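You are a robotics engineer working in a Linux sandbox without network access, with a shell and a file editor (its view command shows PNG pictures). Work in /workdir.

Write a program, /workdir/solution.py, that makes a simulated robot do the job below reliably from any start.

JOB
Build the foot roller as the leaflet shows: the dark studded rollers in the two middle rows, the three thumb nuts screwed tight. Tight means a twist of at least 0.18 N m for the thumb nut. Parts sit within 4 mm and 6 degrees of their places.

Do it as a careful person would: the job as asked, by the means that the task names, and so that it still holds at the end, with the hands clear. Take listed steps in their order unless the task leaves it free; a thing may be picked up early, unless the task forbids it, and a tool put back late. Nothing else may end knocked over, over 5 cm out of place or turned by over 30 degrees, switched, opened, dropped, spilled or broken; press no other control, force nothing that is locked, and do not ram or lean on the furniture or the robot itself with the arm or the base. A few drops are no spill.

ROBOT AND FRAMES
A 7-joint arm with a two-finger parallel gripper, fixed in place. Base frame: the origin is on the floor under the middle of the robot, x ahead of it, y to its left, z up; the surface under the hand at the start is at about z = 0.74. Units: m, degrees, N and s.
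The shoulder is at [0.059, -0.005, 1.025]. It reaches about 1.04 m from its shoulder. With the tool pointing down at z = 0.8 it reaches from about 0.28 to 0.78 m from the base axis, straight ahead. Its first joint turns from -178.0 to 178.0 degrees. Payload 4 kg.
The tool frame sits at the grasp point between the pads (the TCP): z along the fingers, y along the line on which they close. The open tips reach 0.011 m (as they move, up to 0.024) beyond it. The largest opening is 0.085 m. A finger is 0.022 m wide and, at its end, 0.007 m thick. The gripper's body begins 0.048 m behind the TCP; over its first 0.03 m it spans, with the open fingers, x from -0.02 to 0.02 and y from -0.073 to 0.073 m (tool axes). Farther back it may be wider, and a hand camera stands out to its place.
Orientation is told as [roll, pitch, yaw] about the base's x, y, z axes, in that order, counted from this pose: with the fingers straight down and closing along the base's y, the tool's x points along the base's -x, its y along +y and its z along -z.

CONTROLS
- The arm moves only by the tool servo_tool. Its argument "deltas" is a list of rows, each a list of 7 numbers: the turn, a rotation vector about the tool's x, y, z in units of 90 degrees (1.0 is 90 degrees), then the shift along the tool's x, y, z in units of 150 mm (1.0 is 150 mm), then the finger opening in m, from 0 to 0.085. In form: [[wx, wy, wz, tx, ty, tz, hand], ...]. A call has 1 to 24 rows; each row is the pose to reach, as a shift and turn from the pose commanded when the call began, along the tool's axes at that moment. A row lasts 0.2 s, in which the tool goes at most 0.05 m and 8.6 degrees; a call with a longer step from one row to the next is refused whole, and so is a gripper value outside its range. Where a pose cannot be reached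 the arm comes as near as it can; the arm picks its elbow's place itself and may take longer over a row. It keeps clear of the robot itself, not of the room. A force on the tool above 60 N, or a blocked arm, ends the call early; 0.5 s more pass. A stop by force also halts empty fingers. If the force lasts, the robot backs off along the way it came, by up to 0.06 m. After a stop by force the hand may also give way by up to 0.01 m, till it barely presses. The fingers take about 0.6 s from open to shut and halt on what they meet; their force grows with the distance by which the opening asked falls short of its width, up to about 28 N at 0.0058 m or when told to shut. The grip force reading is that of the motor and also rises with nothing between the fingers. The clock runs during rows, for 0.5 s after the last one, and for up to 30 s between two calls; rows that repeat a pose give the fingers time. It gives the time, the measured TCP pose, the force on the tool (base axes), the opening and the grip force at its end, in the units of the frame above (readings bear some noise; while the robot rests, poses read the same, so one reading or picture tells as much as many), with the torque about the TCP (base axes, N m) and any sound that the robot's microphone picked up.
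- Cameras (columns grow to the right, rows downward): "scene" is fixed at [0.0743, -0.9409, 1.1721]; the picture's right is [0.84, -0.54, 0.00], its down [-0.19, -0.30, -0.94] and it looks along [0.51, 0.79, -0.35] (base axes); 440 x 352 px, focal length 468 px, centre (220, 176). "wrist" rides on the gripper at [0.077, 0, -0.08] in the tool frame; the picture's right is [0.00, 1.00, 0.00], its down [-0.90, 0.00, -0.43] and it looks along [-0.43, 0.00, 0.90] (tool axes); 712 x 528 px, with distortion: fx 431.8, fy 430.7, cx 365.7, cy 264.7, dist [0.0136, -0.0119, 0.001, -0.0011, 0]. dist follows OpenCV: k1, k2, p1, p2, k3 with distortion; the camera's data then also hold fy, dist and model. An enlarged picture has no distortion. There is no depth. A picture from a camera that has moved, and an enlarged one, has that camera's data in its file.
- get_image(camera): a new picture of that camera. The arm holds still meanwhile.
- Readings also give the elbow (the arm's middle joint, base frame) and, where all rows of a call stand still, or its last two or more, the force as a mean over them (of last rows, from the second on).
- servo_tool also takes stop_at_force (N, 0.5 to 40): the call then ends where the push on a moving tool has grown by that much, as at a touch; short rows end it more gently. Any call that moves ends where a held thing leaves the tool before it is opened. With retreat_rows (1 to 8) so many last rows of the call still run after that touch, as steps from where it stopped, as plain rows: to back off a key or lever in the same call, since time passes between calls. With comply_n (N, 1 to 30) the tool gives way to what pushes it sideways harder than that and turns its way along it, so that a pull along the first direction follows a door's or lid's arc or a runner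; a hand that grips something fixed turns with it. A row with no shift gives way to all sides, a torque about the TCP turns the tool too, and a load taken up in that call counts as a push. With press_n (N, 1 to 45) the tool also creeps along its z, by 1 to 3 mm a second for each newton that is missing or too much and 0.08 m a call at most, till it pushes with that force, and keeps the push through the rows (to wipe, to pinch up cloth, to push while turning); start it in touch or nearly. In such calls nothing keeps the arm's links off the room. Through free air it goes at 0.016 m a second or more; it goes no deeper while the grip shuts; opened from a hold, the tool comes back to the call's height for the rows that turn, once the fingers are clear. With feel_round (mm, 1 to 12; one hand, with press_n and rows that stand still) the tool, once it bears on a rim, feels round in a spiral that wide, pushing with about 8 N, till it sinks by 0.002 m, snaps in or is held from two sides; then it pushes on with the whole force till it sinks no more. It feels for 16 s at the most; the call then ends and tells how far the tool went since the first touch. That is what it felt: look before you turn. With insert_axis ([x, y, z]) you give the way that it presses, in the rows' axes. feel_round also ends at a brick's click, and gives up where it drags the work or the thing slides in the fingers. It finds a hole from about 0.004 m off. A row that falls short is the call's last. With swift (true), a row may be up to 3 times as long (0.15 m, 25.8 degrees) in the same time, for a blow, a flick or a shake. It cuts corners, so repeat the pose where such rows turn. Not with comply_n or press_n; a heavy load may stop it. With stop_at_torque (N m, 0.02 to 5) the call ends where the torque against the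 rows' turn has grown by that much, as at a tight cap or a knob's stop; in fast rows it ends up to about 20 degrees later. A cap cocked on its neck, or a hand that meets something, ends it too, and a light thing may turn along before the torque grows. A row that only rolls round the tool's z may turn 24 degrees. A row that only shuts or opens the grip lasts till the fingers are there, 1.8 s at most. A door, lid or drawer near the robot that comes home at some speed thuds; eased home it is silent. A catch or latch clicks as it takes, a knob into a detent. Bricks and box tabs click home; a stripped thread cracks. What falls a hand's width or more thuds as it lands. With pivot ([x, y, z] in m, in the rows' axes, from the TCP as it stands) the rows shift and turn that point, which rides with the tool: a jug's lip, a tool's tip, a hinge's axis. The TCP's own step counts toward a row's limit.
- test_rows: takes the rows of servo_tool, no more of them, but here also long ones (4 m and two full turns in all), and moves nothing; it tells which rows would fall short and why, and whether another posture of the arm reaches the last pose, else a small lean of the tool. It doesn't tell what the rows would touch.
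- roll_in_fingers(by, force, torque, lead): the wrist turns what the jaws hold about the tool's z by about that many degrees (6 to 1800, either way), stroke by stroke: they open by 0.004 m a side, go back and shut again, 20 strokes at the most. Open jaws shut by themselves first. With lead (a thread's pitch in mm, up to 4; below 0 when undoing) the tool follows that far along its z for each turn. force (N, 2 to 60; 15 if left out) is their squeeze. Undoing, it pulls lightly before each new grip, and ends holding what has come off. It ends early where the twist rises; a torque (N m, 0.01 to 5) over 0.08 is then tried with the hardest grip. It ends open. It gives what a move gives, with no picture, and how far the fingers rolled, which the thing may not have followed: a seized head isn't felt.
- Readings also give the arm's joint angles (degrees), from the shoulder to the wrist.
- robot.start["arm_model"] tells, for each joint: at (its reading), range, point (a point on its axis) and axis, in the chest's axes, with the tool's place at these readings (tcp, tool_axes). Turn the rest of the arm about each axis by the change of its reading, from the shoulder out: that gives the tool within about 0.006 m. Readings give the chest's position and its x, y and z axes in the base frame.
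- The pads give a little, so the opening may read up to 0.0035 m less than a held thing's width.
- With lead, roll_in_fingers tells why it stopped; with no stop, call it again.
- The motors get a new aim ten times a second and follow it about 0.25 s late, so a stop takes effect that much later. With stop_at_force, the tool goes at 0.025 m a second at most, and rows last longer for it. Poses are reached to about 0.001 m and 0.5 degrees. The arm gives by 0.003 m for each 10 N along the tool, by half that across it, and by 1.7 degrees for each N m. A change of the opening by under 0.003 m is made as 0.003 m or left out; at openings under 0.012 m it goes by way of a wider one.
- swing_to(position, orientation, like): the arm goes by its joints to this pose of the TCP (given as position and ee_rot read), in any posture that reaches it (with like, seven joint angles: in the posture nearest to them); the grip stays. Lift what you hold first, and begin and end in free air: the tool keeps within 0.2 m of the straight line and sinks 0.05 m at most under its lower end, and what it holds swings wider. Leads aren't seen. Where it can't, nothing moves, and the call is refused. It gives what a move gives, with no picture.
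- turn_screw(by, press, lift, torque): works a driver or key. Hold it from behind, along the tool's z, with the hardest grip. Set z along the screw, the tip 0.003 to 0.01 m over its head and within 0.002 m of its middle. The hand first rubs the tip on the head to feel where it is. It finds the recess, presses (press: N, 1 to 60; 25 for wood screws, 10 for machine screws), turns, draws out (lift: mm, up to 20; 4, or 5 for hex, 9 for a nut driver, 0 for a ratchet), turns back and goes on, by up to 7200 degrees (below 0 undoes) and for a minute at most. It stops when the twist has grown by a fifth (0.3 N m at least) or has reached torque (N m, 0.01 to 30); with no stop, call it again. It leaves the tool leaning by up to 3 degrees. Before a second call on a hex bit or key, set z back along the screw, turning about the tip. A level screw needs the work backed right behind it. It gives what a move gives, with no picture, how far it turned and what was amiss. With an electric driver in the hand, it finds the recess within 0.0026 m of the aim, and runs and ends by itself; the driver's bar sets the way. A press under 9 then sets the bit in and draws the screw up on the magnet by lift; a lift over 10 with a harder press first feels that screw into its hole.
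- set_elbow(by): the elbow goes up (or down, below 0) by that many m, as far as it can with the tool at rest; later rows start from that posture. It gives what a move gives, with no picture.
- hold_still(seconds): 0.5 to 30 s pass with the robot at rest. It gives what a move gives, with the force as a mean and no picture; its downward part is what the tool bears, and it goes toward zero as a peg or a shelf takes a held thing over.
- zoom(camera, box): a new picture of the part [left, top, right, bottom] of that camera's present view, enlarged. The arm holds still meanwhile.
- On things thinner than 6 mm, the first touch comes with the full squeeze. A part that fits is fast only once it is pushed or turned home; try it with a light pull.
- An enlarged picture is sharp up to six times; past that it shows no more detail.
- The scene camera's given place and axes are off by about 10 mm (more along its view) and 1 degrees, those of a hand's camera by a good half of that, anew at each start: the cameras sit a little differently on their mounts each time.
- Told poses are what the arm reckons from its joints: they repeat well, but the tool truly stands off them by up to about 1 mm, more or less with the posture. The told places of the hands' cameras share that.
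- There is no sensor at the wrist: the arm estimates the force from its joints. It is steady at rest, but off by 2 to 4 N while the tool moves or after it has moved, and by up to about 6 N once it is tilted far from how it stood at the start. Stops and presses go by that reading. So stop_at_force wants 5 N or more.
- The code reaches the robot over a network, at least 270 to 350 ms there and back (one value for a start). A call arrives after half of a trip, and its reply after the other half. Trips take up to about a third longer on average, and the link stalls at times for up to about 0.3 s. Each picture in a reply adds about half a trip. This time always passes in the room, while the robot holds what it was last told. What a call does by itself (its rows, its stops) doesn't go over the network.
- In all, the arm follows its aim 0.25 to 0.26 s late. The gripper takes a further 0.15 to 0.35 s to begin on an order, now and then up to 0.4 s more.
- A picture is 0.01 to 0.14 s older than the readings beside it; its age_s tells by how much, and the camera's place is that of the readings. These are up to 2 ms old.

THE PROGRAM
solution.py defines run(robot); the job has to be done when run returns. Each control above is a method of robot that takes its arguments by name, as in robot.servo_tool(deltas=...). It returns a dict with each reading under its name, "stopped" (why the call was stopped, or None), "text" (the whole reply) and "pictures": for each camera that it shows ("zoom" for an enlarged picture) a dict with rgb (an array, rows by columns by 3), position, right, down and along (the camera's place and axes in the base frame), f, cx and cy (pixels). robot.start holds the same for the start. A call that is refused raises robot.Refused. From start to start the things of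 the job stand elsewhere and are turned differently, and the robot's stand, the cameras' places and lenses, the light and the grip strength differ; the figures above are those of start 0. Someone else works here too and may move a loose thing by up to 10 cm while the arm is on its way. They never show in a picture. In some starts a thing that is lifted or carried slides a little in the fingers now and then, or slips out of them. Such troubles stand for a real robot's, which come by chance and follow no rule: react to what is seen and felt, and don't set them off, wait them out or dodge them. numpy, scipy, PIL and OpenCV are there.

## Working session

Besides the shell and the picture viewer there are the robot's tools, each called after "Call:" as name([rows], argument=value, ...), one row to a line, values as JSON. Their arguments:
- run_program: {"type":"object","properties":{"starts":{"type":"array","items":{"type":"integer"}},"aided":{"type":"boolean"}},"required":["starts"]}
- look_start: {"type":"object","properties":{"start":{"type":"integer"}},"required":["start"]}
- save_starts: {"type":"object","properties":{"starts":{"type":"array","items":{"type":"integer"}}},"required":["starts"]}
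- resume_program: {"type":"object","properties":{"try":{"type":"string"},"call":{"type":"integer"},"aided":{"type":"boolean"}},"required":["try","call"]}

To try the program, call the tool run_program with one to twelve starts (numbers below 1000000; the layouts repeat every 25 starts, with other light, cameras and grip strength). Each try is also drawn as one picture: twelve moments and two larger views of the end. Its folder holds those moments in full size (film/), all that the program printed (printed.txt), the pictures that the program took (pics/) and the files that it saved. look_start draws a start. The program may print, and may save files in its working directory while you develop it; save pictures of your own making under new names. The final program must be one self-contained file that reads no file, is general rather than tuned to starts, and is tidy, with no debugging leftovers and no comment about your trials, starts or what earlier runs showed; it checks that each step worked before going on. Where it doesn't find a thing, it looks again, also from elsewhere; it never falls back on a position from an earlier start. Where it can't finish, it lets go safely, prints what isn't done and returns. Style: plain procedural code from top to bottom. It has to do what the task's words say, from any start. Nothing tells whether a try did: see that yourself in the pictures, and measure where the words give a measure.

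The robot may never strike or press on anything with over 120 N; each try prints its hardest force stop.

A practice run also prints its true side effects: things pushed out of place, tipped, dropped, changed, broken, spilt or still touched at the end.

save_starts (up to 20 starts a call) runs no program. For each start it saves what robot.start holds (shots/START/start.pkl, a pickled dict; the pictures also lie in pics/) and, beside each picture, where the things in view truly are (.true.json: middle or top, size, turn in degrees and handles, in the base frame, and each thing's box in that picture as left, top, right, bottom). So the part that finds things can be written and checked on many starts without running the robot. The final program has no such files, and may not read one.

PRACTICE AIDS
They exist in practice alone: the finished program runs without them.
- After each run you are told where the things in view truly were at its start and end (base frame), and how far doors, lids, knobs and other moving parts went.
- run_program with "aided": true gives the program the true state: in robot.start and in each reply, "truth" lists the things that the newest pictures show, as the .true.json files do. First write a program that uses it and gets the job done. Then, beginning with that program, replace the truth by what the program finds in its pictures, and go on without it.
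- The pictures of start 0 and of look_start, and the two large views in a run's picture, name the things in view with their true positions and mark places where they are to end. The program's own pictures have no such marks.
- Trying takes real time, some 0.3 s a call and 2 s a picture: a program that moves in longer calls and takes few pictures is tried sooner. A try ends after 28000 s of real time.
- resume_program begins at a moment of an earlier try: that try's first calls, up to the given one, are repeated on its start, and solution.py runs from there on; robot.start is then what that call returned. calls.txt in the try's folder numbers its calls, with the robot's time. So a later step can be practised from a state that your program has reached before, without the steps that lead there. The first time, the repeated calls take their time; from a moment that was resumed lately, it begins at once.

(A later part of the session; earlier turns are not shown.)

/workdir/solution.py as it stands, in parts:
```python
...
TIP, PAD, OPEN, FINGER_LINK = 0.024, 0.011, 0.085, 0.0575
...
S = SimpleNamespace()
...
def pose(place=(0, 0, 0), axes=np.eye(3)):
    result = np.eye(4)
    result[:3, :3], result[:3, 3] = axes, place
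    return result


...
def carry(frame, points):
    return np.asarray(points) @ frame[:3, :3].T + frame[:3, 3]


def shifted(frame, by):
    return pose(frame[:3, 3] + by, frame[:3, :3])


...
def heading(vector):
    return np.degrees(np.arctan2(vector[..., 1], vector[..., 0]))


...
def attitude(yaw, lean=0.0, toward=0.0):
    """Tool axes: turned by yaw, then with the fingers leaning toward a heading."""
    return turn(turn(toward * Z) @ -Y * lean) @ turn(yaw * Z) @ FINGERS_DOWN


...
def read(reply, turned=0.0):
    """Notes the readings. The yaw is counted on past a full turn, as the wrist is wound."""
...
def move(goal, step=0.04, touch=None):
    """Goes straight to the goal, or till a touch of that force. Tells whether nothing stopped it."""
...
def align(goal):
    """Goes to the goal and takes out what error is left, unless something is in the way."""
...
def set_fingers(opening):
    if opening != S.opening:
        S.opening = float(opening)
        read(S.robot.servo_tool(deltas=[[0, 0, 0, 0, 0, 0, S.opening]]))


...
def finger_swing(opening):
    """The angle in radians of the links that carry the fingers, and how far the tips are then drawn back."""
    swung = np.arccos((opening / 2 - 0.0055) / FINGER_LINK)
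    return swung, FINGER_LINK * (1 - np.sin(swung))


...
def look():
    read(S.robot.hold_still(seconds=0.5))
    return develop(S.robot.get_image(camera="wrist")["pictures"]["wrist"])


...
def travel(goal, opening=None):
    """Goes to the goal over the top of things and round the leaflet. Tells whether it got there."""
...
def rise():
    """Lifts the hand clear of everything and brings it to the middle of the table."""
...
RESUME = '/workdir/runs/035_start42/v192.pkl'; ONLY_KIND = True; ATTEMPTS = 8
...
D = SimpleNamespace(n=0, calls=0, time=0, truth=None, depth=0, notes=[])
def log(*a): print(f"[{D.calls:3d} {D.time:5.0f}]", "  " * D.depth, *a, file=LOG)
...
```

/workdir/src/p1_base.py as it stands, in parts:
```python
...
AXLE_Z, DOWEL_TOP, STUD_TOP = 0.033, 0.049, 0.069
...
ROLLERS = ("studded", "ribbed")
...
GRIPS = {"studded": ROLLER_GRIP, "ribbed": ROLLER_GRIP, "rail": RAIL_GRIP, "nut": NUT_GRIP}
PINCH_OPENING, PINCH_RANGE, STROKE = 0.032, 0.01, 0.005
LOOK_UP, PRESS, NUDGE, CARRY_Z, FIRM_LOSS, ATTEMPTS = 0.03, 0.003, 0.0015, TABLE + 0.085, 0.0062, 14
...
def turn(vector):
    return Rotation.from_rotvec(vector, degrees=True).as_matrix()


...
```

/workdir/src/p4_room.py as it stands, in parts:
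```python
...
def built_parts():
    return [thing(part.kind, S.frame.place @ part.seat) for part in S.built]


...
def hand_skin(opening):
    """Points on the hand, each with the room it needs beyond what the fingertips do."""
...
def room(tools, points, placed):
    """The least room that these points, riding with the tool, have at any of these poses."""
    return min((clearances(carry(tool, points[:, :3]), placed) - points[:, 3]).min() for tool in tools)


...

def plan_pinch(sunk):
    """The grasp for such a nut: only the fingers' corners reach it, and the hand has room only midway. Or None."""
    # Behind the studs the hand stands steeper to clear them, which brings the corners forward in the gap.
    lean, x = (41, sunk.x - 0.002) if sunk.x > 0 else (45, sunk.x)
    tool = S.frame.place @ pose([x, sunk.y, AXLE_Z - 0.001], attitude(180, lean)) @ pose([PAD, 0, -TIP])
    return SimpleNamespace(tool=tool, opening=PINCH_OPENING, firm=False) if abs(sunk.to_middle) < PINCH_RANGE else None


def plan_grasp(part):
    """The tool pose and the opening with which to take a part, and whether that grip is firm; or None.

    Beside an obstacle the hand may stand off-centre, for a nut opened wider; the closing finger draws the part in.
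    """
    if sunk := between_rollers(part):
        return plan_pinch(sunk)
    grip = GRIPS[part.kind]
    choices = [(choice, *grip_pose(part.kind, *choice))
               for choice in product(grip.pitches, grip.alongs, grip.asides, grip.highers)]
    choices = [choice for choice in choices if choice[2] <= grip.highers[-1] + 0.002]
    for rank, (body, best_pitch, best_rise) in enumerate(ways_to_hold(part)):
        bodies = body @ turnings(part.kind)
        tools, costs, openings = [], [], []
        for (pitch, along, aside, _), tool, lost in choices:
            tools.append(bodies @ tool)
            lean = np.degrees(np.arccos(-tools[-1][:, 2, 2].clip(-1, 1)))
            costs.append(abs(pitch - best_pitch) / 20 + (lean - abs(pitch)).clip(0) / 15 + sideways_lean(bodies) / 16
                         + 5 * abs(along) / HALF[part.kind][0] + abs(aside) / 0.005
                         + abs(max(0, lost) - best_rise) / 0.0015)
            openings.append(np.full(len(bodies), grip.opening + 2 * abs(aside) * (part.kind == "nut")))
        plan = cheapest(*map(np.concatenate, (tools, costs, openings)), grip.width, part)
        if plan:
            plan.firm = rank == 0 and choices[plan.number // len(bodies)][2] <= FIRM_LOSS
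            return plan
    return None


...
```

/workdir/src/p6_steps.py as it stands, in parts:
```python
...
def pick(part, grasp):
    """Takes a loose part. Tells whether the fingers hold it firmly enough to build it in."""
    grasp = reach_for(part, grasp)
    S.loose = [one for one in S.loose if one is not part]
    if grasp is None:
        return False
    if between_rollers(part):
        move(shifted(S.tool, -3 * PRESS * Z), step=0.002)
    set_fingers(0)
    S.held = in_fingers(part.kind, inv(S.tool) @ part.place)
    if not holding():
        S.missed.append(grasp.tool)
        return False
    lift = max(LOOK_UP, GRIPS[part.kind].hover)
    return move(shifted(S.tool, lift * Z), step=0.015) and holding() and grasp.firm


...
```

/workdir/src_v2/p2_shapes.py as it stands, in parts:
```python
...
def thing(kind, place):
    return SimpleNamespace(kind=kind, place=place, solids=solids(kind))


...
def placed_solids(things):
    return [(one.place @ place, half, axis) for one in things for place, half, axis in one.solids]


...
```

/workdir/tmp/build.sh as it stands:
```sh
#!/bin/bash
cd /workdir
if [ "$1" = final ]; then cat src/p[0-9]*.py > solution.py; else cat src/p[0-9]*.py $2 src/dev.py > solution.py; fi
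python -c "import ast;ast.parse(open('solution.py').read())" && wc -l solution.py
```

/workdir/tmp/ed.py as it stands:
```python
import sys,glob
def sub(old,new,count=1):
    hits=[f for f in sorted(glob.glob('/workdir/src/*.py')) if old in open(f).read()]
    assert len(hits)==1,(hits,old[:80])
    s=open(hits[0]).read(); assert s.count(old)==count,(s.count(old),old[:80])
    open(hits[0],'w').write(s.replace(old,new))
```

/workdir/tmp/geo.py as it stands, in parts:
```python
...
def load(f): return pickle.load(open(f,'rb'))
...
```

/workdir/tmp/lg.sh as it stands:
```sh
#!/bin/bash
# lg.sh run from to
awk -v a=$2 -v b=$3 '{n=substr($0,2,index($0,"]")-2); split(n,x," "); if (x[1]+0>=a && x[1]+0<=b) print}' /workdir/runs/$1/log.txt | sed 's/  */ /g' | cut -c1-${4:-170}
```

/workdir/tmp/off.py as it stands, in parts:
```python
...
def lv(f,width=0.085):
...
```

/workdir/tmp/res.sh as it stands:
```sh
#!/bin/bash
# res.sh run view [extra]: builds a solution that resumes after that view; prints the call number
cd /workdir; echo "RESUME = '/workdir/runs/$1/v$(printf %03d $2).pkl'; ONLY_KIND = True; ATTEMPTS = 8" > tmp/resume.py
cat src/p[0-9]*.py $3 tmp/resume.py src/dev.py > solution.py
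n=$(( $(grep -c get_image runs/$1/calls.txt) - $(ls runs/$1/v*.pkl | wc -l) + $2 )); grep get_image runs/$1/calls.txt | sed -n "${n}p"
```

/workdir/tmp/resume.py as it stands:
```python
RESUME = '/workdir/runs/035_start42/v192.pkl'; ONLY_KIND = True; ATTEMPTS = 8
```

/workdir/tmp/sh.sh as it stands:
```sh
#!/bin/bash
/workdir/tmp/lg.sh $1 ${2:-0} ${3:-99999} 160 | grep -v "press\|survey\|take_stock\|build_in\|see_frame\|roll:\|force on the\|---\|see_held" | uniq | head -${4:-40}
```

```bash
cd /workdir; for r in 024 025 026 027 028 029 030; do echo == $r; grep -h "lean\|shut\|lifted" runs/${r}_start35/log.txt | sed 's/  */ /g' | cut -c1-130 | head -12; done
```

```text
== 024
== 025
== 026
== 027
== 028
[ 17 2866] lean 45 press 0.0 corner [ 632.5 -164.7 767. ] nut [ 633. -165. 767.] [-0.3, 1.0, -1.0]
[ 19 2869] shut 0.0248 corner [ 631.9 -164.7 767.9] [-1.7, 0.6, 1.5] 37.1
[ 22 2873] lifted 0.0 [ 632. -157. 767.] 90 88.0
[ 39 2900] lean 45 press 0.003 corner [ 633.4 -155.9 767.3] nut [ 633. -156. 767.] [-3.4, 2.3, 4.3]
[ 41 2902] shut 0.0248 corner [ 632.4 -156.3 767.9] [-4.9, 1.4, 5.8] 37.0
[ 44 2906] lifted 0.0232 [ 633. -156. 772.] 90 88.0
[ 62 2934] lean 45 press 0.002 corner [ 633.2 -153.4 767.4] nut [ 633. -153. 767.] [-0.9, 1.1, 2.7]
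[ 64 2937] shut 0.0243 corner [ 632.7 -153.6 768.4] [-3.3, 2.0, 4.2] 17.2
[ 67 2941] lifted 0.0227 [ 632. -149. 767.] 90 87.0
[ 84 2967] lean 52 press 0.002 corner [ 633.9 -148.6 770.7] nut [ 632. -149. 767.] [-0.2, 1.3, 1.8]
[ 86 2970] shut 0.0 corner [ 635.8 -149.1 778.7] [-0.8, 2.3, 12.8] 27.0
[ 89 2974] lifted 0.0 [635. -98. 807.] 0 -91.0
== 029
[ 18 2868] lean 45 press 0.004 0.0245 0.015 corner [ 631.5 -164. 768.1] nut [ 633. -165. 767.] [-3.3, 1.5, 5.5]
[ 20 2871] shut 0.0251 corner [ 631.3 -165.4 768.1] [-4.0, 1.7, 6.1] 11.5
[ 23 2874] lifted 0.0251 0.0251 corner [ 631.7 -164.7 779.9] [ 634. -165. 778.] 94 69.0
[ 45 2911] lean 45 press 0.004 0.024 0.015 corner [ 631.6 -165.6 768.2] nut [ 633. -165. 767.] [-3.2, 2.0, 7.1]
[ 47 2914] shut 0.0251 corner [ 631.7 -165.3 768.2] [-3.8, 2.6, 6.8] 18.3
[ 50 2916] lifted 0.0251 0.0251 corner [ 631.7 -166. 779.4] [ 633. -166. 778.] 90 -92.0
[ 72 2953] lean 45 press 0.004 0 0.015 corner [ 631.4 -166.1 767.9] nut [ 633. -166. 767.] [-2.1, 2.0, 6.7]
[ 74 2956] shut 0.0251 corner [ 631.5 -166. 767.9] [-2.7, 1.6, 6.6] 36.7
[ 77 2959] lifted 0.0251 0.0251 corner [ 631.5 -166.6 779.6] [ 633. -167. 778.] 90 -93.0
[ 98 2995] lean 45 press 0.009 0.024 0.015 corner [ 631.5 -166.8 768.1] nut [ 633. -166. 767.] [-6.6, 2.6, 15.1]
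[100 2998] shut 0.0251 corner [ 631.9 -165.6 768.1] [-5.9, 3.7, 14.9] 4.8
[103 3001] lifted 0.0251 0.0251 corner [ 632.1 -166.8 779.7] [ 633. -167. 778.] 90 -92.0
== 030
```

```bash
cd /workdir; ls runs/037_start42 | grep -v "^v[0-9]"; sed -n 1250,1260p runs/037_start42/calls.txt; ls runs/037_start42/pics | tail -3;  ls runs/037_start42/pics | wc -l
```

```text
calls.txt
film
film.png
log.txt
pics
printed.txt
solution.py
1250 2854.8 s hold_still
1251 2855.2 s get_image
1252 2856.7 s servo_tool
1253 2858.0 s servo_tool
1254 2859.2 s servo_tool
1255 2861.9 s servo_tool
1256 2864.4 s servo_tool
1257 2865.8 s servo_tool
1258 2867.4 s servo_tool
1259 2869.1 s servo_tool
1260 2871.4 s servo_tool
1756_wrist.png
1759_wrist.json
1759_wrist.png
192
```

```bash
cd /workdir; cat > tmp/x2.py <<'E'
def _resume(robot):
    p = pickle.load(open(RESUME, "rb")); S.offsets = 0; S.arm = pickle.load(open("/workdir/shots/0/start.pkl", "rb"))["arm_model"]
    vars(S).update(p["state"]); S.robot = robot; S.undone = []; S.missed = []
    read(robot.hold_still(seconds=0.5)); S.held = None
    last = [np.array([.692, -.108, .767])]
    def nut():
        look()
        T = [t for t in D.truth if "nut" in t["name"] and abs(t["centre"][2] - .807) + abs(t["tilt"]) > 0.002]
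        if not T: return last[0], dict(tilt=None, yaw=None)
        t = min(T, key=lambda t: norm(np.array(t["centre"]) - last[0]))
        last[0] = np.array(t["centre"])
        return last[0], t
    c, t = nut(); F = S.frame.place; yaw = heading(F[:3, 0])
    def corner(): return min((carry(S.tool, [x, 0, TIP - finger_swing(S.width)[1]]) for x in (-PAD, PAD)), key=lambda p: p[2])
    rise()
    for lean, dx, press, shut in TRIALS:
        local = carry(inv(F), c); low = carry(F, [0.052 + dx, local[1], 0.04])
        if abs(local[0] - 0.052) > 0.006 or c[2] > .769: break
        tool = pose(low, attitude(yaw + 180, lean, yaw))
        off = min((tool[:3, :3] @ [x, 0, TIP] for x in (-PAD, PAD)), key=lambda p: p[2]) if lean else tool[:3, :3] @ [0, 0, TIP]
        tool = shifted(tool, -off)
        travel(shifted(tool, 0.03 * Z), 0.032); align(shifted(tool, 0.03 * Z))
        move(tool, step=0.005)
        move(shifted(S.tool, -0.02 * Z), step=0.002, touch=5)
        r = read(robot.hold_still(seconds=0.5)); log("lean", lean, dx, "touch corner", corner() * 1000, "nut", c * 1000, r["force"])
        for _ in range(round(press / 0.003)):
            if corner()[2] < 0.763: break
            move(shifted(S.tool, -0.003 * Z), step=0.002)
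        r = read(robot.hold_still(seconds=0.5)); log("   press", press, "corner", corner() * 1000, r["force"])
        set_fingers(shut)
        r = read(robot.hold_still(seconds=0.5)); log("   shut", S.width, "corner", corner() * 1000, r["force"], r["gripper_force"])
        move(shifted(S.tool, (0.014 + press) * Z), step=0.005); w = S.width; c, t = nut(); log("   lifted", w, S.width, "corner", corner() * 1000, c * 1000, t["tilt"], t["yaw"])
        if c[2] > 0.771:
            move(shifted(S.tool, -(c[2] - 0.768) * Z), step=0.003)
        set_fingers(0.033); move(shifted(S.tool, 0.03 * Z), step=0.01); c, t = nut()
TRIALS = [(0, 0, 0.009, 0), (0, 0, 0.015, 0.024), (45, 0, 0.009, 0.024), (41, -0.002, 0.009, 0.024), (38, -0.003, 0.009, 0.024)]
E
tmp/res.sh 035_start42 192; cat tmp/x2.py >> solution.py
```

```text
1209 2767.6 s get_image
```

Call:
resume_program(try="035_start42", call=1209, aided=true)

```text
start 42: the program ran to its end; ended at 2956 s after 117 calls; force stops 0; side effects: none; picture: runs/038_start42/film.png
truly, at the start (base frame, m): foot roller frame middle [0.64, -0.05, 0.774], turned -90.0 degrees; ribbed roller middle [0.552, 0.304, 0.762], turned -90.0 degrees; ribbed roller middle [0.614, 0.176, 0.762], turned -90.0 degrees; studded roller middle [0.552, 0.176, 0.762], turned -90.0 degrees; studded roller middle [0.676, 0.304, 0.762], turned -90.0 degrees; studded roller middle [0.676, 0.176, 0.762], turned -90.0 degrees; studded roller middle [0.738, 0.176, 0.762], turned -90.0 degrees; ribbed roller middle [0.614, 0.304, 0.762], turned -90.0 degrees; ribbed roller middle [0.738, 0.304, 0.762], turned -90.0 degrees; cover rail middle [0.481, -0.211, 0.75], turned -9.0 degrees; cover rail middle [0.645, -0.302,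 0.762], turned -90.0 degrees; cover rail middle [0.645, -0.354, 0.762], turned -90.0 degrees; thumb nut middle [0.472, -0.361, 0.748], turned -11.0 degrees; thumb nut middle [0.625, -0.246, 0.754], turned -147.0 degrees; thumb nut middle [0.835, -0.335, 0.748], turned -124.0 degrees; roller tray middle [0.645, 0.24, 0.748], turned -90.0 degrees
truly, at the end (base frame, m): foot roller frame middle [0.64, -0.05, 0.774], turned -90.0 degrees; ribbed roller middle [0.561, -0.11, 0.773], turned -90.0 degrees; ribbed roller middle [0.562, 0.009, 0.773], turned -90.0 degrees; studded roller middle [0.613, 0.009, 0.773], turned -90.0 degrees; studded roller middle [0.665, -0.109, 0.773], turned -90.0 degrees; studded roller middle [0.666, 0.008, 0.773], turned -90.0 degrees; studded roller middle [0.614, -0.109, 0.773], turned -90.0 degrees; ribbed roller middle [0.718, -0.11, 0.773], turned -90.0 degrees; ribbed roller middle [0.718, 0.009, 0.773], turned -90.0 degrees; cover rail middle [0.64, 0.068, 0.789], turned -90.0 degrees; cover rail middle [0.64, -0.05, 0.789], turned -90.0 degrees; cover rail middle [0.64, -0.168, 0.789], turned -90.0 degrees; thumb nut middle [0.64, -0.05, 0.807], turned -34.0 degrees; thumb nut middle [0.64, 0.068, 0.807], turned -154.0 degrees; thumb nut middle [0.692, -0.105, 0.767], turned -98.0 degrees; foot roller leaflet middle [0.877, -0.05, 0.873], turned -90.0 degrees
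notes:  | pics 11 calls 117 cpu 3
```

```bash
cd /workdir; tmp/lg.sh 038_start42 0 999 170 | grep -v "\] press" | head -40
```

```text
[ 15 2795] STOP servo_tool in row 9: the force on the tool ch [0.6912, -0.1074, 0.7949] [0.2, -1.6, 1.5] 0.0315
[ 16 2797] lean 0 0 touch corner [ 702.2 -107.5 771.7] nut [ 692. -107. 767.] [-0.3, -1.0, 0.6]
[ 22 2806] shut 0.0252 corner [ 702.5 -107.6 763.2] [0.4, 0.4, 4.1] 38.0
[ 25 2810] lifted 0.0252 0.0252 corner [ 702.6 -107.4 785.2] [ 692. -107. 789.] 90 -90.0
[ 34 2827] STOP servo_tool in row 8: the force on the tool ch [0.6913, -0.1069, 0.7957] [0.2, -0.8, 1.3] 0.0323
[ 35 2828] lean 0 0 touch corner [ 702.3 -107. 772.7] nut [ 692. -107. 767.] [0.5, -0.7, 0.5]
[ 42 2838] shut 0.0252 corner [ 702.6 -107. 760.1] [0.7, 0.7, 1.4] 2.1
[ 45 2842] lifted 0.0252 0.0252 corner [ 702.6 -106.9 788.6] [ 692. -107. 795.] 90 -90.0
[ 60 2870] STOP servo_tool in row 8: the force on the tool ch [0.6832, -0.1075, 0.7981] [-1.2, 0.8, 2.6] 0.0328
[ 61 2871] lean 45 0 touch corner [ 691. -107.6 774.6] nut [ 692. -107. 767.] [1.8, 0.1, 2.7]
[ 67 2880] shut 0.0244 corner [ 693.2 -106. 771.7] [0.4, 1.9, 11.2] 1.3
[ 70 2884] lifted 0.0239 0.0239 corner [ 691.2 -107.3 788.2] [ 692. -106. 767.] 90 -90.0
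[ 82 2904] STOP servo_tool in row 10: the force on the tool c [0.6837, -0.1062, 0.7949] [0.3, -0.3, 1.2] 0.0332
[ 83 2905] lean 41 -0.002 touch corner [ 690. -105.9 770.6] nut [ 692. -106. 767.] [1.5, -0.3, 0.6]
[ 89 2914] shut 0.0244 corner [ 690.5 -106.2 769.5] [-3.5, -1.3, 14.0] 0.5
[ 92 2918] lifted 0.0244 0.0244 corner [ 689.9 -105.4 783.4] [ 692. -105. 767.] 90 -93.0
[103 2936] STOP servo_tool in row 10: the force on the tool c [0.6824, -0.105, 0.7938] [-0.1, -0.9, 1.9] 0.0332
[104 2938] lean 38 -0.003 touch corner [ 687.8 -105. 769. ] nut [ 692. -105. 767.] [-0.4, -0.9, 1.8]
[110 2947] shut 0.0239 corner [ 688.2 -105. 768.7] [-8.6, 0.2, 16.7] 4.9
[111 2949] STOP servo_tool in row 6: the held thing left the [0.6825, -0.105, 0.8057] [-1.0, 0.8, 0.5] 0.0225
[113 2950] lifted 0.0225 0.0225 corner [ 688.5 -105. 780.3] [ 692. -105. 767.] 90 -98.0
```

```bash
cd /workdir; cat > tmp/e.py <<'E'
exec(open('/workdir/tmp/ed.py').read())
s=open('/workdir/src/p4_room.py').read()
a=s.index('def plan_pinch');b=s.index('def plan_grasp')
s=s[:a]+'''def plan_pinch(sunk):
    """The grasp for such a nut, from which the hand still has to press down; or None.

    Upright fingers ease the rollers apart by their play. Where the hand has no room for that it leans,
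    and the fingers' corners reach the nut if that lies midway between the walls.
    """
    over = S.frame.place @ pose([sunk.x, sunk.y, AXLE_Z + PRESS])
    tool = over @ pose(axes=attitude(180)) @ pose(-TIP * Z)
    placed = placed_solids([S.frame] + [one for one in built_parts() if one.kind not in ROLLERS])
    if room([shifted(tool, -PINCH_DEPTH * Z)], hand_skin(PINCH_OPENING), placed) < 0:
        if abs(sunk.to_middle) > PINCH_RANGE:
            return None
        tool = over @ pose(axes=attitude(180, 45)) @ pose([PAD, 0, -TIP])
    return SimpleNamespace(tool=tool, opening=PINCH_OPENING, firm=False)


'''+s[b:]
open('/workdir/src/p4_room.py','w').write(s)
sub('PINCH_OPENING, PINCH_RANGE, STROKE = 0.032, 0.01, 0.005','PINCH_OPENING, PINCH_DEPTH, PINCH_RANGE, STROKE = 0.032, 0.012, 0.01, 0.005')
sub('move(shifted(S.tool, -3 * PRESS * Z), step=0.002)','move(shifted(grasp.tool, -PINCH_DEPTH * Z), step=0.002)')
E
python tmp/e.py
cat > tmp/d27.py <<'E'
exec(open('/workdir/tmp/off.py').read())
v=lv('/workdir/runs/035_start42/v192.pkl')
built=S.built
for n in (11,12,13):
    S.built=built[:n]
    for x in (-.052,0,.052):
        row=''
        for y in np.arange(-.1,.101,.004):
            p=thing('nut',S.frame.place@pose([x,y,.0276],turn(90*Y)))
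            g=plan_grasp(p) if abs(y)>.02 else 0
            row+=' ' if g==0 else '.' if g is None else 'V' if g.tool[2,2]<-.9 else 'c'
        print(n-11,f'{x:6}',row)
E
python tmp/d27.py; tmp/res.sh 035_start42 192
```

```text
0 -0.052 .....VVVVVVVVVVV....          .....VVVVVVVVVV......
0      0 ........VVVVV.......          ........VVVVV........
0  0.052 .....VVVVVVVVVVV....          .....VVVVVVVVVV......
1 -0.052 .....VVVVVVVVVVV....          .....VVVVVVVVVV......
1      0 ........VVVVV.......          ........VVccc........
1  0.052 .....VVVVVVVVVVV....          .....VVVVVVVVVV......
2 -0.052 .....VVVVVVVVVVV....          .....VVVVVVVVVV......
2      0 ........VVccc.......          ........ccccc........
2  0.052 .....VVVVVVVVVVV....          .....VVVVVVVVVV......
1209 2767.6 s get_image
```

Call:
resume_program(try="035_start42", call=1209, aided=true)

```text
start 42: the program ran to its end; ended at 3294 s after 167 calls; force stops 0; side effects: none; picture: runs/039_start42/film.png
truly, at the start (base frame, m): foot roller frame middle [0.64, -0.05, 0.774], turned -90.0 degrees; ribbed roller middle [0.552, 0.304, 0.762], turned -90.0 degrees; ribbed roller middle [0.614, 0.176, 0.762], turned -90.0 degrees; studded roller middle [0.552, 0.176, 0.762], turned -90.0 degrees; studded roller middle [0.676, 0.304, 0.762], turned -90.0 degrees; studded roller middle [0.676, 0.176, 0.762], turned -90.0 degrees; studded roller middle [0.738, 0.176, 0.762], turned -90.0 degrees; ribbed roller middle [0.614, 0.304, 0.762], turned -90.0 degrees; ribbed roller middle [0.738, 0.304, 0.762], turned -90.0 degrees; cover rail middle [0.481, -0.211, 0.75], turned -9.0 degrees; cover rail middle [0.645, -0.302, 0.762], turned -90.0 degrees; cover rail middle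 [0.645, -0.354, 0.762], turned -90.0 degrees; thumb nut middle [0.472, -0.361, 0.748], turned -11.0 degrees; thumb nut middle [0.625, -0.246, 0.754], turned -147.0 degrees; thumb nut middle [0.835, -0.335, 0.748], turned -124.0 degrees; roller tray middle [0.645, 0.24, 0.748], turned -90.0 degrees
truly, at the end (base frame, m): foot roller frame middle [0.64, -0.05, 0.774], turned -90.0 degrees; ribbed roller middle [0.562, -0.109, 0.773], turned -90.0 degrees; ribbed roller middle [0.562, 0.009, 0.773], turned -90.0 degrees; studded roller middle [0.613, 0.009, 0.773], turned -90.0 degrees; studded roller middle [0.665, -0.109, 0.773], turned -90.0 degrees; studded roller middle [0.666, 0.008, 0.773], turned -90.0 degrees; studded roller middle [0.614, -0.109, 0.773], turned -90.0 degrees; ribbed roller middle [0.718, -0.108, 0.773], turned -90.0 degrees; ribbed roller middle [0.718, 0.009, 0.773], turned -90.0 degrees; cover rail middle [0.64, 0.069, 0.789], turned -90.0 degrees; cover rail middle [0.64, -0.05, 0.789], turned -90.0 degrees; cover rail middle [0.64, -0.168, 0.789], turned -90.0 degrees; thumb nut middle [0.64, -0.05, 0.807], turned -33.0 degrees; thumb nut middle [0.64, 0.069, 0.807], turned -154.0 degrees; thumb nut middle [0.64, -0.168, 0.807], turned -51.0 degrees; foot roller leaflet middle [0.877, -0.05, 0.873], turned -90.0 degrees
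left: [] []
notes: pick@50 | pics 25 calls 167 cpu 31
```

```bash
cd /workdir; tmp/sh.sh 039_start42
```

```text
[ 37 2836] examine None v10 at [ 689. -107.] -> nut[ 692.3 -108.2 766.4] ax[100. -0. 8.] zz0.08 m0.52/0.48 err [ 0.3 -1.2 -0.6] (tilt 90 yaw -90.0) cpu10
[ 42 2854] see_again True v11 [ 691.7 -108. 767.3] err [-0.3 -1. 0.3] (tilt 90 yaw -90.0) tool [ 692.1 -108.7 830. ] y180 l0 j[ 8. 61. 46. 57. -40. 75. 31.] 
[ 50 2870] pick False w 0.0252 [ 692.3 -107.2 817.3] y180 l0 firm False 
[ 56 2887] put_aside None [ 430.5 -100.7 804. ] y-90 l1 
[ 94 2962] examine None v21 at [ 430. -100.] -> nut[ 430.5 -100.1 752.9] ax[ -2. 100. -0.] zz-0.00 m0.45/0.45 err [ 0.5 -1.1 -0.1] (tilt 90 yaw 0.0) cpu11
[100 2986] see_again True v22 [430.4 -99.3 753. ] err [ 0.4 -0.3 -0. ] (tilt 90 yaw 0.0) tool [429.6 -84.5 798.6] y-89 l24 j[ 17. 36. 15. 121. 32. 30. 58.] 
[123 3026] insert True [ 623.6 -173.6 828.5] y-162 l66 j[-79. 78. -59. 115. 31. -16. 53.] off [-0.3 0.1 0.4] 
[162 3284] tighten True 
[164 3285] sits_right True [-0. -0.7 1.1 -0.3 -0.2 -0. ] m 0.69 err [ 0.1 -1.4 0.5] (tilt 0 yaw -51.0) 
```

```bash
cd /workdir; tmp/build.sh dev src/stress3.py; rm -rf runs/0[01][0-9]_*/pics runs/02[0-2]_*/pics
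```

```text
1694 solution.py
```

Call:
run_program(starts=[41,60,61,62,63,64,65,66], aided=true)

```text
start 41: the program ran to its end; ended at 4692 s after 1959 calls; force stops 0; side effects: none; picture: runs/040_start41/film.png
truly, at the start (base frame, m): foot roller frame middle [0.635, -0.046, 0.774], turned -92.0 degrees; ribbed roller middle [0.552, 0.304, 0.762], turned -90.0 degrees; ribbed roller middle [0.614, 0.176, 0.762], turned -90.0 degrees; studded roller middle [0.552, 0.176, 0.762], turned -90.0 degrees; studded roller middle [0.676, 0.304, 0.762], turned -90.0 degrees; studded roller middle [0.676, 0.176, 0.762], turned -90.0 degrees; studded roller middle [0.738, 0.176, 0.762], turned -90.0 degrees; ribbed roller middle [0.614, 0.304, 0.762], turned -90.0 degrees; ribbed roller middle [0.738, 0.304, 0.762], turned -90.0 degrees; cover rail middle [0.645, -0.25, 0.762], turned -90.0 degrees; cover rail middle [0.645, -0.302, 0.762], turned -90.0 degrees; cover rail middle [0.645, -0.354, 0.762], turned -90.0 degrees; thumb nut middle [0.495, -0.459, 0.748], turned 105.0 degrees; thumb nut middle [0.668, -0.446, 0.754], turned 26.0 degrees; thumb nut middle [0.75, -0.452, 0.754], turned 57.0 degrees; roller tray middle [0.645, 0.24, 0.748], turned -90.0 degrees
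truly, at the end (base frame, m): foot roller frame middle [0.636, -0.046, 0.774], turned -92.0 degrees; ribbed roller middle [0.556, -0.103, 0.773], turned -92.0 degrees; ribbed roller middle [0.559, 0.014, 0.773], turned -92.0 degrees; studded roller middle [0.611, 0.013, 0.773], turned -92.0 degrees; studded roller middle [0.661, -0.107, 0.773], turned -92.0 degrees; studded roller middle [0.663, 0.011, 0.773], turned -92.0 degrees; studded roller middle [0.608, -0.105, 0.773], turned -92.0 degrees; ribbed roller middle [0.712, -0.108, 0.773], turned -91.0 degrees; ribbed roller middle [0.716, 0.011, 0.773], turned -92.0 degrees; cover rail middle [0.639, 0.073, 0.789], turned -92.0 degrees; cover rail middle [0.633, -0.165, 0.789], turned 88.0 degrees; cover rail middle [0.636, -0.046, 0.789], turned -92.0 degrees; thumb nut middle [0.636, -0.046, 0.807], turned 81.0 degrees; thumb nut middle [0.639, 0.072, 0.807], turned 26.0 degrees; thumb nut middle [0.632, -0.165, 0.807], turned 68.0 degrees; foot roller leaflet middle [0.878, -0.05, 0.873], turned -90.0 degrees
The foot roller is built.
notes: travel@60 insert@60 travel@354 insert@354 pick@406 plan_grasp@446 travel@464 insert@464 plan_grasp@505 travel@519 insert@519 pick@583 plan_grasp@622 plan_grasp@654 plan_grasp@705 plan_grasp@757 plan_grasp@806 plan_grasp@856 plan_grasp@909 pick@974 plan_grasp@1016 pick@1085 travel@1184 insert@1184 pi | pics 323 calls 1955 cpu 656

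start 60: the program ran to its end; ended at 2647 s after 1214 calls; force stops 0; side effects: none; picture: runs/040_start60/film.png
truly, at the start (base frame, m): foot roller frame middle [0.635, -0.098, 0.774], turned -93.0 degrees; ribbed roller middle [0.563, 0.257, 0.762], turned -92.0 degrees; ribbed roller middle [0.623, 0.127, 0.762], turned -91.0 degrees; studded roller middle [0.56, 0.129, 0.762], turned -91.0 degrees; studded roller middle [0.688, 0.253, 0.762], turned -91.0 degrees; studded roller middle [0.685, 0.126, 0.762], turned -91.0 degrees; studded roller middle [0.747, 0.124, 0.762], turned -91.0 degrees; ribbed roller middle [0.626, 0.255, 0.762], turned -91.0 degrees; ribbed roller middle [0.75, 0.252, 0.762], turned -91.0 degrees; cover rail middle [0.643, -0.3, 0.762], turned -91.0 degrees; cover rail middle [0.642, -0.352, 0.762], turned -91.0 degrees; cover rail middle [0.641, -0.404, 0.762], turned -91.0 degrees; thumb nut middle [0.523, -0.48, 0.754], turned -116.0 degrees; thumb nut middle [0.414, -0.23, 0.748], turned -9.0 degrees; thumb nut middle [0.872, -0.44, 0.748], turned -51.0 degrees; cover rail tray middle [0.641, -0.39, 0.748], turned -91.0 degrees
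truly, at the end (base frame, m): foot roller frame middle [0.635, -0.098, 0.774], turned -94.0 degrees; ribbed roller middle [0.553, -0.153, 0.773], turned -94.0 degrees; ribbed roller middle [0.56, -0.035, 0.773], turned -93.0 degrees; studded roller middle [0.613, -0.038, 0.773], turned -93.0 degrees; studded roller middle [0.658, -0.159, 0.773], turned -94.0 degrees; studded roller middle [0.665, -0.041, 0.773], turned -93.0 degrees; studded roller middle [0.605, -0.155, 0.773], turned -94.0 degrees; ribbed roller middle [0.71, -0.163, 0.773], turned -93.0 degrees; ribbed roller middle [0.717, -0.044, 0.773], turned -94.0 degrees; cover rail middle [0.643, 0.02, 0.789], turned -94.0 degrees; cover rail middle [0.635, -0.098, 0.789], turned -94.0 degrees; cover rail middle [0.628, -0.216, 0.789], turned -94.0 degrees; thumb nut middle [0.635, -0.098, 0.807], turned -138.0 degrees; thumb nut middle [0.642, 0.02, 0.807], turned -36.0 degrees; foot roller leaflet middle [0.881, -0.105, 0.873], turned -91.0 degrees; cover rail tray middle [0.641, -0.39, 0.748], turned -91.0 degrees
Not done: 1 x thumb nut not in place.
notes: travel@120 insert@120 travel@341 insert@341 travel@496 insert@496 travel@681 insert@681 | pics 223 calls 1209 cpu 190

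start 61: the program ran to its end; ended at 2262 s after 910 calls; force stops 0; side effects: none; picture: runs/040_start61/film.png
truly, at the start (base frame, m): foot roller frame middle [0.634, -0.105, 0.774], turned -92.0 degrees; ribbed roller middle [0.552, 0.254, 0.762], turned -90.0 degrees; ribbed roller middle [0.614, 0.126, 0.762], turned -90.0 degrees; studded roller middle [0.552, 0.126, 0.762], turned -90.0 degrees; studded roller middle [0.676, 0.254, 0.762], turned -90.0 degrees; studded roller middle [0.676, 0.126, 0.762], turned -90.0 degrees; studded roller middle [0.738, 0.126, 0.762], turned -90.0 degrees; ribbed roller middle [0.614, 0.254, 0.762], turned -90.0 degrees; ribbed roller middle [0.738, 0.254, 0.762], turned -90.0 degrees; cover rail middle [0.645, -0.3, 0.762], turned -90.0 degrees; cover rail middle [0.645, -0.352, 0.762], turned -90.0 degrees; cover rail middle [0.645, -0.404, 0.762], turned -90.0 degrees; thumb nut middle [0.445, -0.289, 0.748], turned 92.0 degrees; thumb nut middle [0.65, -0.6, 0.748], turned 14.0 degrees; thumb nut middle [0.902, -0.362, 0.748], turned 95.0 degrees; roller tray middle [0.645, 0.19, 0.748], turned -90.0 degrees
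truly, at the end (base frame, m): foot roller frame middle [0.633, -0.105, 0.774], turned -92.0 degrees; ribbed roller middle [0.553, -0.16, 0.773], turned -92.0 degrees; ribbed roller middle [0.557, -0.043, 0.773], turned -93.0 degrees; studded roller middle [0.61, -0.046, 0.773], turned -92.0 degrees; studded roller middle [0.657, -0.166, 0.773], turned -92.0 degrees; studded roller middle [0.661, -0.047, 0.773], turned -92.0 degrees; studded roller middle [0.606, -0.164, 0.773], turned -92.0 degrees; ribbed roller middle [0.71, -0.167, 0.773], turned -92.0 degrees; ribbed roller middle [0.714, -0.05, 0.773], turned -92.0 degrees; cover rail middle [0.639, 0.013, 0.789], turned -92.0 degrees; cover rail middle [0.634, -0.105, 0.789], turned -92.0 degrees; cover rail middle [0.629, -0.223, 0.789], turned -92.0 degrees; thumb nut middle [0.638, 0.014, 0.807], turned 88.0 degrees; thumb nut middle [0.629, -0.223, 0.807], turned -68.0 degrees; thumb nut middle [0.633, -0.105, 0.807], turned -99.0 degrees; foot roller leaflet middle [0.877, -0.1, 0.873], turned -90.0 degrees
The foot roller is built.
notes: travel@407 insert@407 travel@537 insert@537 pick@589 travel@710 insert@710 pick@750 | pics 122 calls 907 cpu 157

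start 62: the program ran to its end; ended at 2534 s after 982 calls; force stops 0; side effects: none; picture: runs/040_start62/film.png
truly, at the start (base frame, m): foot roller frame middle [0.62, -0.089, 0.774], turned -89.0 degrees; ribbed roller middle [0.552, 0.254, 0.762], turned -90.0 degrees; ribbed roller middle [0.614, 0.126, 0.762], turned -90.0 degrees; studded roller middle [0.552, 0.126, 0.762], turned -90.0 degrees; studded roller middle [0.676, 0.254, 0.762], turned -90.0 degrees; studded roller middle [0.676, 0.126, 0.762], turned -90.0 degrees; studded roller middle [0.738, 0.126, 0.762], turned -90.0 degrees; ribbed roller middle [0.614, 0.254, 0.762], turned -90.0 degrees; ribbed roller middle [0.738, 0.254, 0.762], turned -90.0 degrees; cover rail middle [0.552, -0.541, 0.75], turned -97.0 degrees; cover rail middle [0.645, -0.352, 0.762], turned -90.0 degrees; cover rail middle [0.645, -0.404, 0.762], turned -90.0 degrees; thumb nut middle [0.376, -0.256, 0.748], turned 112.0 degrees; thumb nut middle [0.671, -0.453, 0.754], turned 155.0 degrees; thumb nut middle [0.728, -0.567, 0.748], turned -46.0 degrees; roller tray middle [0.645, 0.19, 0.748], turned -90.0 degrees
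truly, at the end (base frame, m): foot roller frame middle [0.62, -0.089, 0.774], turned -89.0 degrees; ribbed roller middle [0.543, -0.149, 0.773], turned -89.0 degrees; ribbed roller middle [0.541, -0.031, 0.773], turned -89.0 degrees; studded roller middle [0.593, -0.031, 0.773], turned -89.0 degrees; studded roller middle [0.648, -0.149, 0.773], turned -89.0 degrees; studded roller middle [0.645, -0.03, 0.773], turned -89.0 degrees; studded roller middle [0.595, -0.148, 0.773], turned -89.0 degrees; ribbed roller middle [0.7, -0.146, 0.773], turned -89.0 degrees; ribbed roller middle [0.697, -0.028, 0.773], turned -89.0 degrees; cover rail middle [0.623, -0.208, 0.789], turned -89.0 degrees; cover rail middle [0.619, 0.029, 0.789], turned -89.0 degrees; cover rail middle [0.62, -0.089, 0.789], turned -89.0 degrees; thumb nut middle [0.618, 0.029, 0.807], turned 88.0 degrees; thumb nut middle [0.623, -0.208, 0.807], turned 131.0 degrees; thumb nut middle [0.62, -0.089, 0.807], turned -70.0 degrees; foot roller leaflet middle [0.877, -0.1, 0.873], turned -90.0 degrees
The foot roller is built.
notes: travel@52 insert@52 travel@371 insert@371 travel@558 insert@558 pick@615 plan_grasp@655 plan_grasp@722 pick@805 | pics 130 calls 978 cpu 229

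start 63: the program ran to its end; ended at 2765 s after 1245 calls; force stops 0; side effects: none; picture: runs/040_start63/film.png
truly, at the start (base frame, m): foot roller frame middle [0.64, -0.2, 0.774], turned -90.0 degrees; ribbed roller middle [0.552, 0.154, 0.762], turned -90.0 degrees; ribbed roller middle [0.614, 0.026, 0.762], turned -90.0 degrees; studded roller middle [0.552, 0.026, 0.762], turned -90.0 degrees; studded roller middle [0.676, 0.154, 0.762], turned -90.0 degrees; studded roller middle [0.676, 0.026, 0.762], turned -90.0 degrees; studded roller middle [0.738, 0.026, 0.762], turned -90.0 degrees; ribbed roller middle [0.614, 0.154, 0.762], turned -90.0 degrees; ribbed roller middle [0.738, 0.154, 0.762], turned -90.0 degrees; cover rail middle [0.645, -0.4, 0.762], turned -90.0 degrees; cover rail middle [0.645, -0.452, 0.762], turned -90.0 degrees; cover rail middle [0.645, -0.504, 0.762], turned -90.0 degrees; thumb nut middle [0.438, -0.481, 0.748], turned 141.0 degrees; thumb nut middle [0.398, -0.239, 0.748], turned 57.0 degrees; thumb nut middle [0.872, -0.46, 0.748], turned -154.0 degrees; roller tray middle [0.645, 0.09, 0.748], turned -90.0 degrees
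truly, at the end (base frame, m): foot roller frame middle [0.64, -0.2, 0.774], turned -90.0 degrees; ribbed roller middle [0.562, -0.259, 0.773], turned -90.0 degrees; ribbed roller middle [0.562, -0.141, 0.773], turned -90.0 degrees; studded roller middle [0.614, -0.26, 0.773], turned -90.0 degrees; studded roller middle [0.666, -0.26, 0.773], turned -90.0 degrees; studded roller middle [0.614, -0.141, 0.773], turned -90.0 degrees; studded roller middle [0.666, -0.141, 0.773], turned -90.0 degrees; ribbed roller middle [0.719, -0.26, 0.773], turned -90.0 degrees; ribbed roller middle [0.719, -0.141, 0.773], turned -90.0 degrees; cover rail middle [0.64, -0.082, 0.789], turned -90.0 degrees; cover rail middle [0.64, -0.2, 0.789], turned -90.0 degrees; cover rail middle [0.64, -0.319, 0.789], turned -90.0 degrees; thumb nut middle [0.64, -0.2, 0.807], turned 128.0 degrees; thumb nut middle [0.64, -0.082, 0.807], turned 43.0 degrees; thumb nut middle [0.88, -0.461, 0.748], turned -157.0 degrees; roller tray middle [0.645, 0.09, 0.748], turned -90.0 degrees
Not done: 1 x thumb nut not in place.
notes: travel@314 insert@314 travel@478 insert@478 travel@597 insert@597 pick@655 pick@717 plan_grasp@831 plan_grasp@901 plan_drag@901 plan_grasp@928 plan_drag@928 plan_grasp@954 plan_drag@954 plan_grasp@980 plan_drag@980 plan_grasp@1006 plan_drag@1006 plan_grasp@1032 plan_drag@1032 plan_grasp@1058 plan_dr | pics 209 calls 1242 cpu 237

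start 64: the program ran to its end; ended at 6239 s after 2721 calls; force stops 0; side effects: fr cover1 on the floor; picture: runs/040_start64/film.png
truly, at the start (base frame, m): foot roller frame middle [0.646, -0.198, 0.774], turned -88.0 degrees; ribbed roller middle [0.552, 0.154, 0.762], turned -90.0 degrees; ribbed roller middle [0.614, 0.026, 0.762], turned -90.0 degrees; studded roller middle [0.552, 0.026, 0.762], turned -90.0 degrees; studded roller middle [0.676, 0.154, 0.762], turned -90.0 degrees; studded roller middle [0.676, 0.026, 0.762], turned -90.0 degrees; studded roller middle [0.738, 0.026, 0.762], turned -90.0 degrees; ribbed roller middle [0.614, 0.154, 0.762], turned -90.0 degrees; ribbed roller middle [0.738, 0.154, 0.762], turned -90.0 degrees; cover rail middle [0.645, -0.4, 0.762], turned -90.0 degrees; cover rail middle [0.645, -0.452, 0.762], turned -90.0 degrees; cover rail middle [0.645, -0.504, 0.762], turned -90.0 degrees; thumb nut middle [0.396, -0.248, 0.748], turned 93.0 degrees; thumb nut middle [0.636, -0.603, 0.754], turned 178.0 degrees; thumb nut middle [0.841, -0.52, 0.748], turned -54.0 degrees
truly, at the end (base frame, m): foot roller frame middle [0.388, 0.251, 0.774], turned -91.0 degrees; studded roller middle [0.413, 0.19, 0.773], turned -91.0 degrees; studded roller middle [0.361, 0.191, 0.773], turned -91.0 degrees; ribbed roller middle [0.465, 0.189, 0.773], turned -91.0 degrees; cover rail middle [0.386, 0.133, 0.789], turned -91.0 degrees; cover rail middle [0.388, 0.25, 0.789], turned -91.0 degrees; roller tray middle [0.677, 0.105, 0.748], turned -89.0 degrees; foot roller leaflet middle [0.898, -0.2, 0.873], turned -94.0 degrees
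Not done: 1 x thumb nut not in place.
notes: travel@56 insert@56 insert@114 travel@240 insert@240 travel@493 insert@493 travel@576 insert@576 plan_grasp@623 pick@623 plan_grasp@661 plan_grasp@693 pick@761 insert@837 insert@905 travel@1004 insert@1004 pick@1059 travel@1183 insert@1183 plan_grasp@1222 insert@1316 travel@1318 travel@1321 travel@1 | pics 477 calls 2715 cpu 688

start 65: the program ran to its end; ended at 2144 s after 811 calls; force stops 0; side effects: none; picture: runs/040_start65/film.png
truly, at the start (base frame, m): foot roller frame middle [0.64, -0.15, 0.774], turned -90.0 degrees; ribbed roller middle [0.552, 0.204, 0.762], turned -90.0 degrees; ribbed roller middle [0.614, 0.076, 0.762], turned -90.0 degrees; studded roller middle [0.552, 0.076, 0.762], turned -90.0 degrees; studded roller middle [0.676, 0.204, 0.762], turned -90.0 degrees; studded roller middle [0.676, 0.076, 0.762], turned -90.0 degrees; studded roller middle [0.738, 0.076, 0.762], turned -90.0 degrees; ribbed roller middle [0.614, 0.204, 0.762], turned -90.0 degrees; ribbed roller middle [0.738, 0.204, 0.762], turned -90.0 degrees; cover rail middle [0.645, -0.35, 0.762], turned -90.0 degrees; cover rail middle [0.645, -0.402, 0.762], turned -90.0 degrees; cover rail middle [0.645, -0.454, 0.762], turned -90.0 degrees; thumb nut middle [0.394, -0.259, 0.748], turned 44.0 degrees; thumb nut middle [0.833, -0.537, 0.748], turned -177.0 degrees; thumb nut middle [0.832, -0.39, 0.748], turned -89.0 degrees; cover rail tray middle [0.645, -0.44, 0.748], turned -90.0 degrees
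truly, at the end (base frame, m): foot roller frame middle [0.64, -0.151, 0.774], turned -90.0 degrees; ribbed roller middle [0.562, -0.21, 0.773], turned -90.0 degrees; ribbed roller middle [0.562, -0.092, 0.773], turned -90.0 degrees; studded roller middle [0.614, -0.21, 0.773], turned -90.0 degrees; studded roller middle [0.666, -0.21, 0.773], turned -90.0 degrees; studded roller middle [0.614, -0.092, 0.773], turned -90.0 degrees; studded roller middle [0.666, -0.092, 0.773], turned -90.0 degrees; ribbed roller middle [0.718, -0.21, 0.773], turned -90.0 degrees; ribbed roller middle [0.718, -0.092, 0.773], turned -90.0 degrees; cover rail middle [0.64, -0.032, 0.789], turned -90.0 degrees; cover rail middle [0.64, -0.151, 0.789], turned -90.0 degrees; cover rail middle [0.64, -0.269, 0.789], turned -90.0 degrees; thumb nut middle [0.64, -0.032, 0.807], turned -6.0 degrees; thumb nut middle [0.64, -0.269, 0.807], turned 176.0 degrees; thumb nut middle [0.64, -0.151, 0.807], turned -110.0 degrees; foot roller leaflet middle [0.877, -0.15, 0.873], turned -90.0 degrees
The foot roller is built.
notes: pick@86 travel@371 insert@371 travel@460 insert@460 travel@700 insert@700 | pics 100 calls 807 cpu 166

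start 66: the program ran to its end; ended at 2410 s after 926 calls; force stops 0; side effects: none; picture: runs/040_start66/film.png
truly, at the start (base frame, m): foot roller frame middle [0.635, -0.046, 0.774], turned -92.0 degrees; ribbed roller middle [0.552, 0.304, 0.762], turned -90.0 degrees; ribbed roller middle [0.614, 0.176, 0.762], turned -90.0 degrees; studded roller middle [0.552, 0.176, 0.762], turned -90.0 degrees; studded roller middle [0.676, 0.304, 0.762], turned -90.0 degrees; studded roller middle [0.676, 0.176, 0.762], turned -90.0 degrees; studded roller middle [0.738, 0.176, 0.762], turned -90.0 degrees; ribbed roller middle [0.614, 0.304, 0.762], turned -90.0 degrees; ribbed roller middle [0.738, 0.304, 0.762], turned -90.0 degrees; cover rail middle [0.645, -0.25, 0.762], turned -90.0 degrees; cover rail middle [0.645, -0.302, 0.762], turned -90.0 degrees; cover rail middle [0.645, -0.354, 0.762], turned -90.0 degrees; thumb nut middle [0.495, -0.459, 0.748], turned 105.0 degrees; thumb nut middle [0.668, -0.446, 0.754], turned 26.0 degrees; thumb nut middle [0.75, -0.452, 0.754], turned 57.0 degrees; roller tray middle [0.645, 0.24, 0.748], turned -90.0 degrees
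truly, at the end (base frame, m): foot roller frame middle [0.635, -0.046, 0.774], turned -92.0 degrees; ribbed roller middle [0.555, -0.103, 0.773], turned -92.0 degrees; ribbed roller middle [0.559, 0.015, 0.773], turned -92.0 degrees; studded roller middle [0.611, 0.013, 0.773], turned -92.0 degrees; studded roller middle [0.66, -0.106, 0.773], turned -92.0 degrees; studded roller middle [0.664, 0.012, 0.773], turned -92.0 degrees; studded roller middle [0.608, -0.104, 0.773], turned -92.0 degrees; ribbed roller middle [0.712, -0.108, 0.773], turned -92.0 degrees; ribbed roller middle [0.716, 0.01, 0.773], turned -92.0 degrees; cover rail middle [0.631, -0.164, 0.789], turned 88.0 degrees; cover rail middle [0.639, 0.072, 0.789], turned -92.0 degrees; cover rail middle [0.636, -0.046, 0.789], turned -92.0 degrees; thumb nut middle [0.632, -0.165, 0.807], turned 80.0 degrees; thumb nut middle [0.639, 0.072, 0.807], turned 8.0 degrees; thumb nut middle [0.635, -0.046, 0.807], turned 48.0 degrees; foot roller leaflet middle [0.879, -0.05, 0.873], turned -89.0 degrees
The foot roller is built.
notes: travel@242 insert@242 travel@335 insert@335 pick@389 travel@488 insert@488 insert@676 pick@744 | pics 122 calls 923 cpu 204
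```

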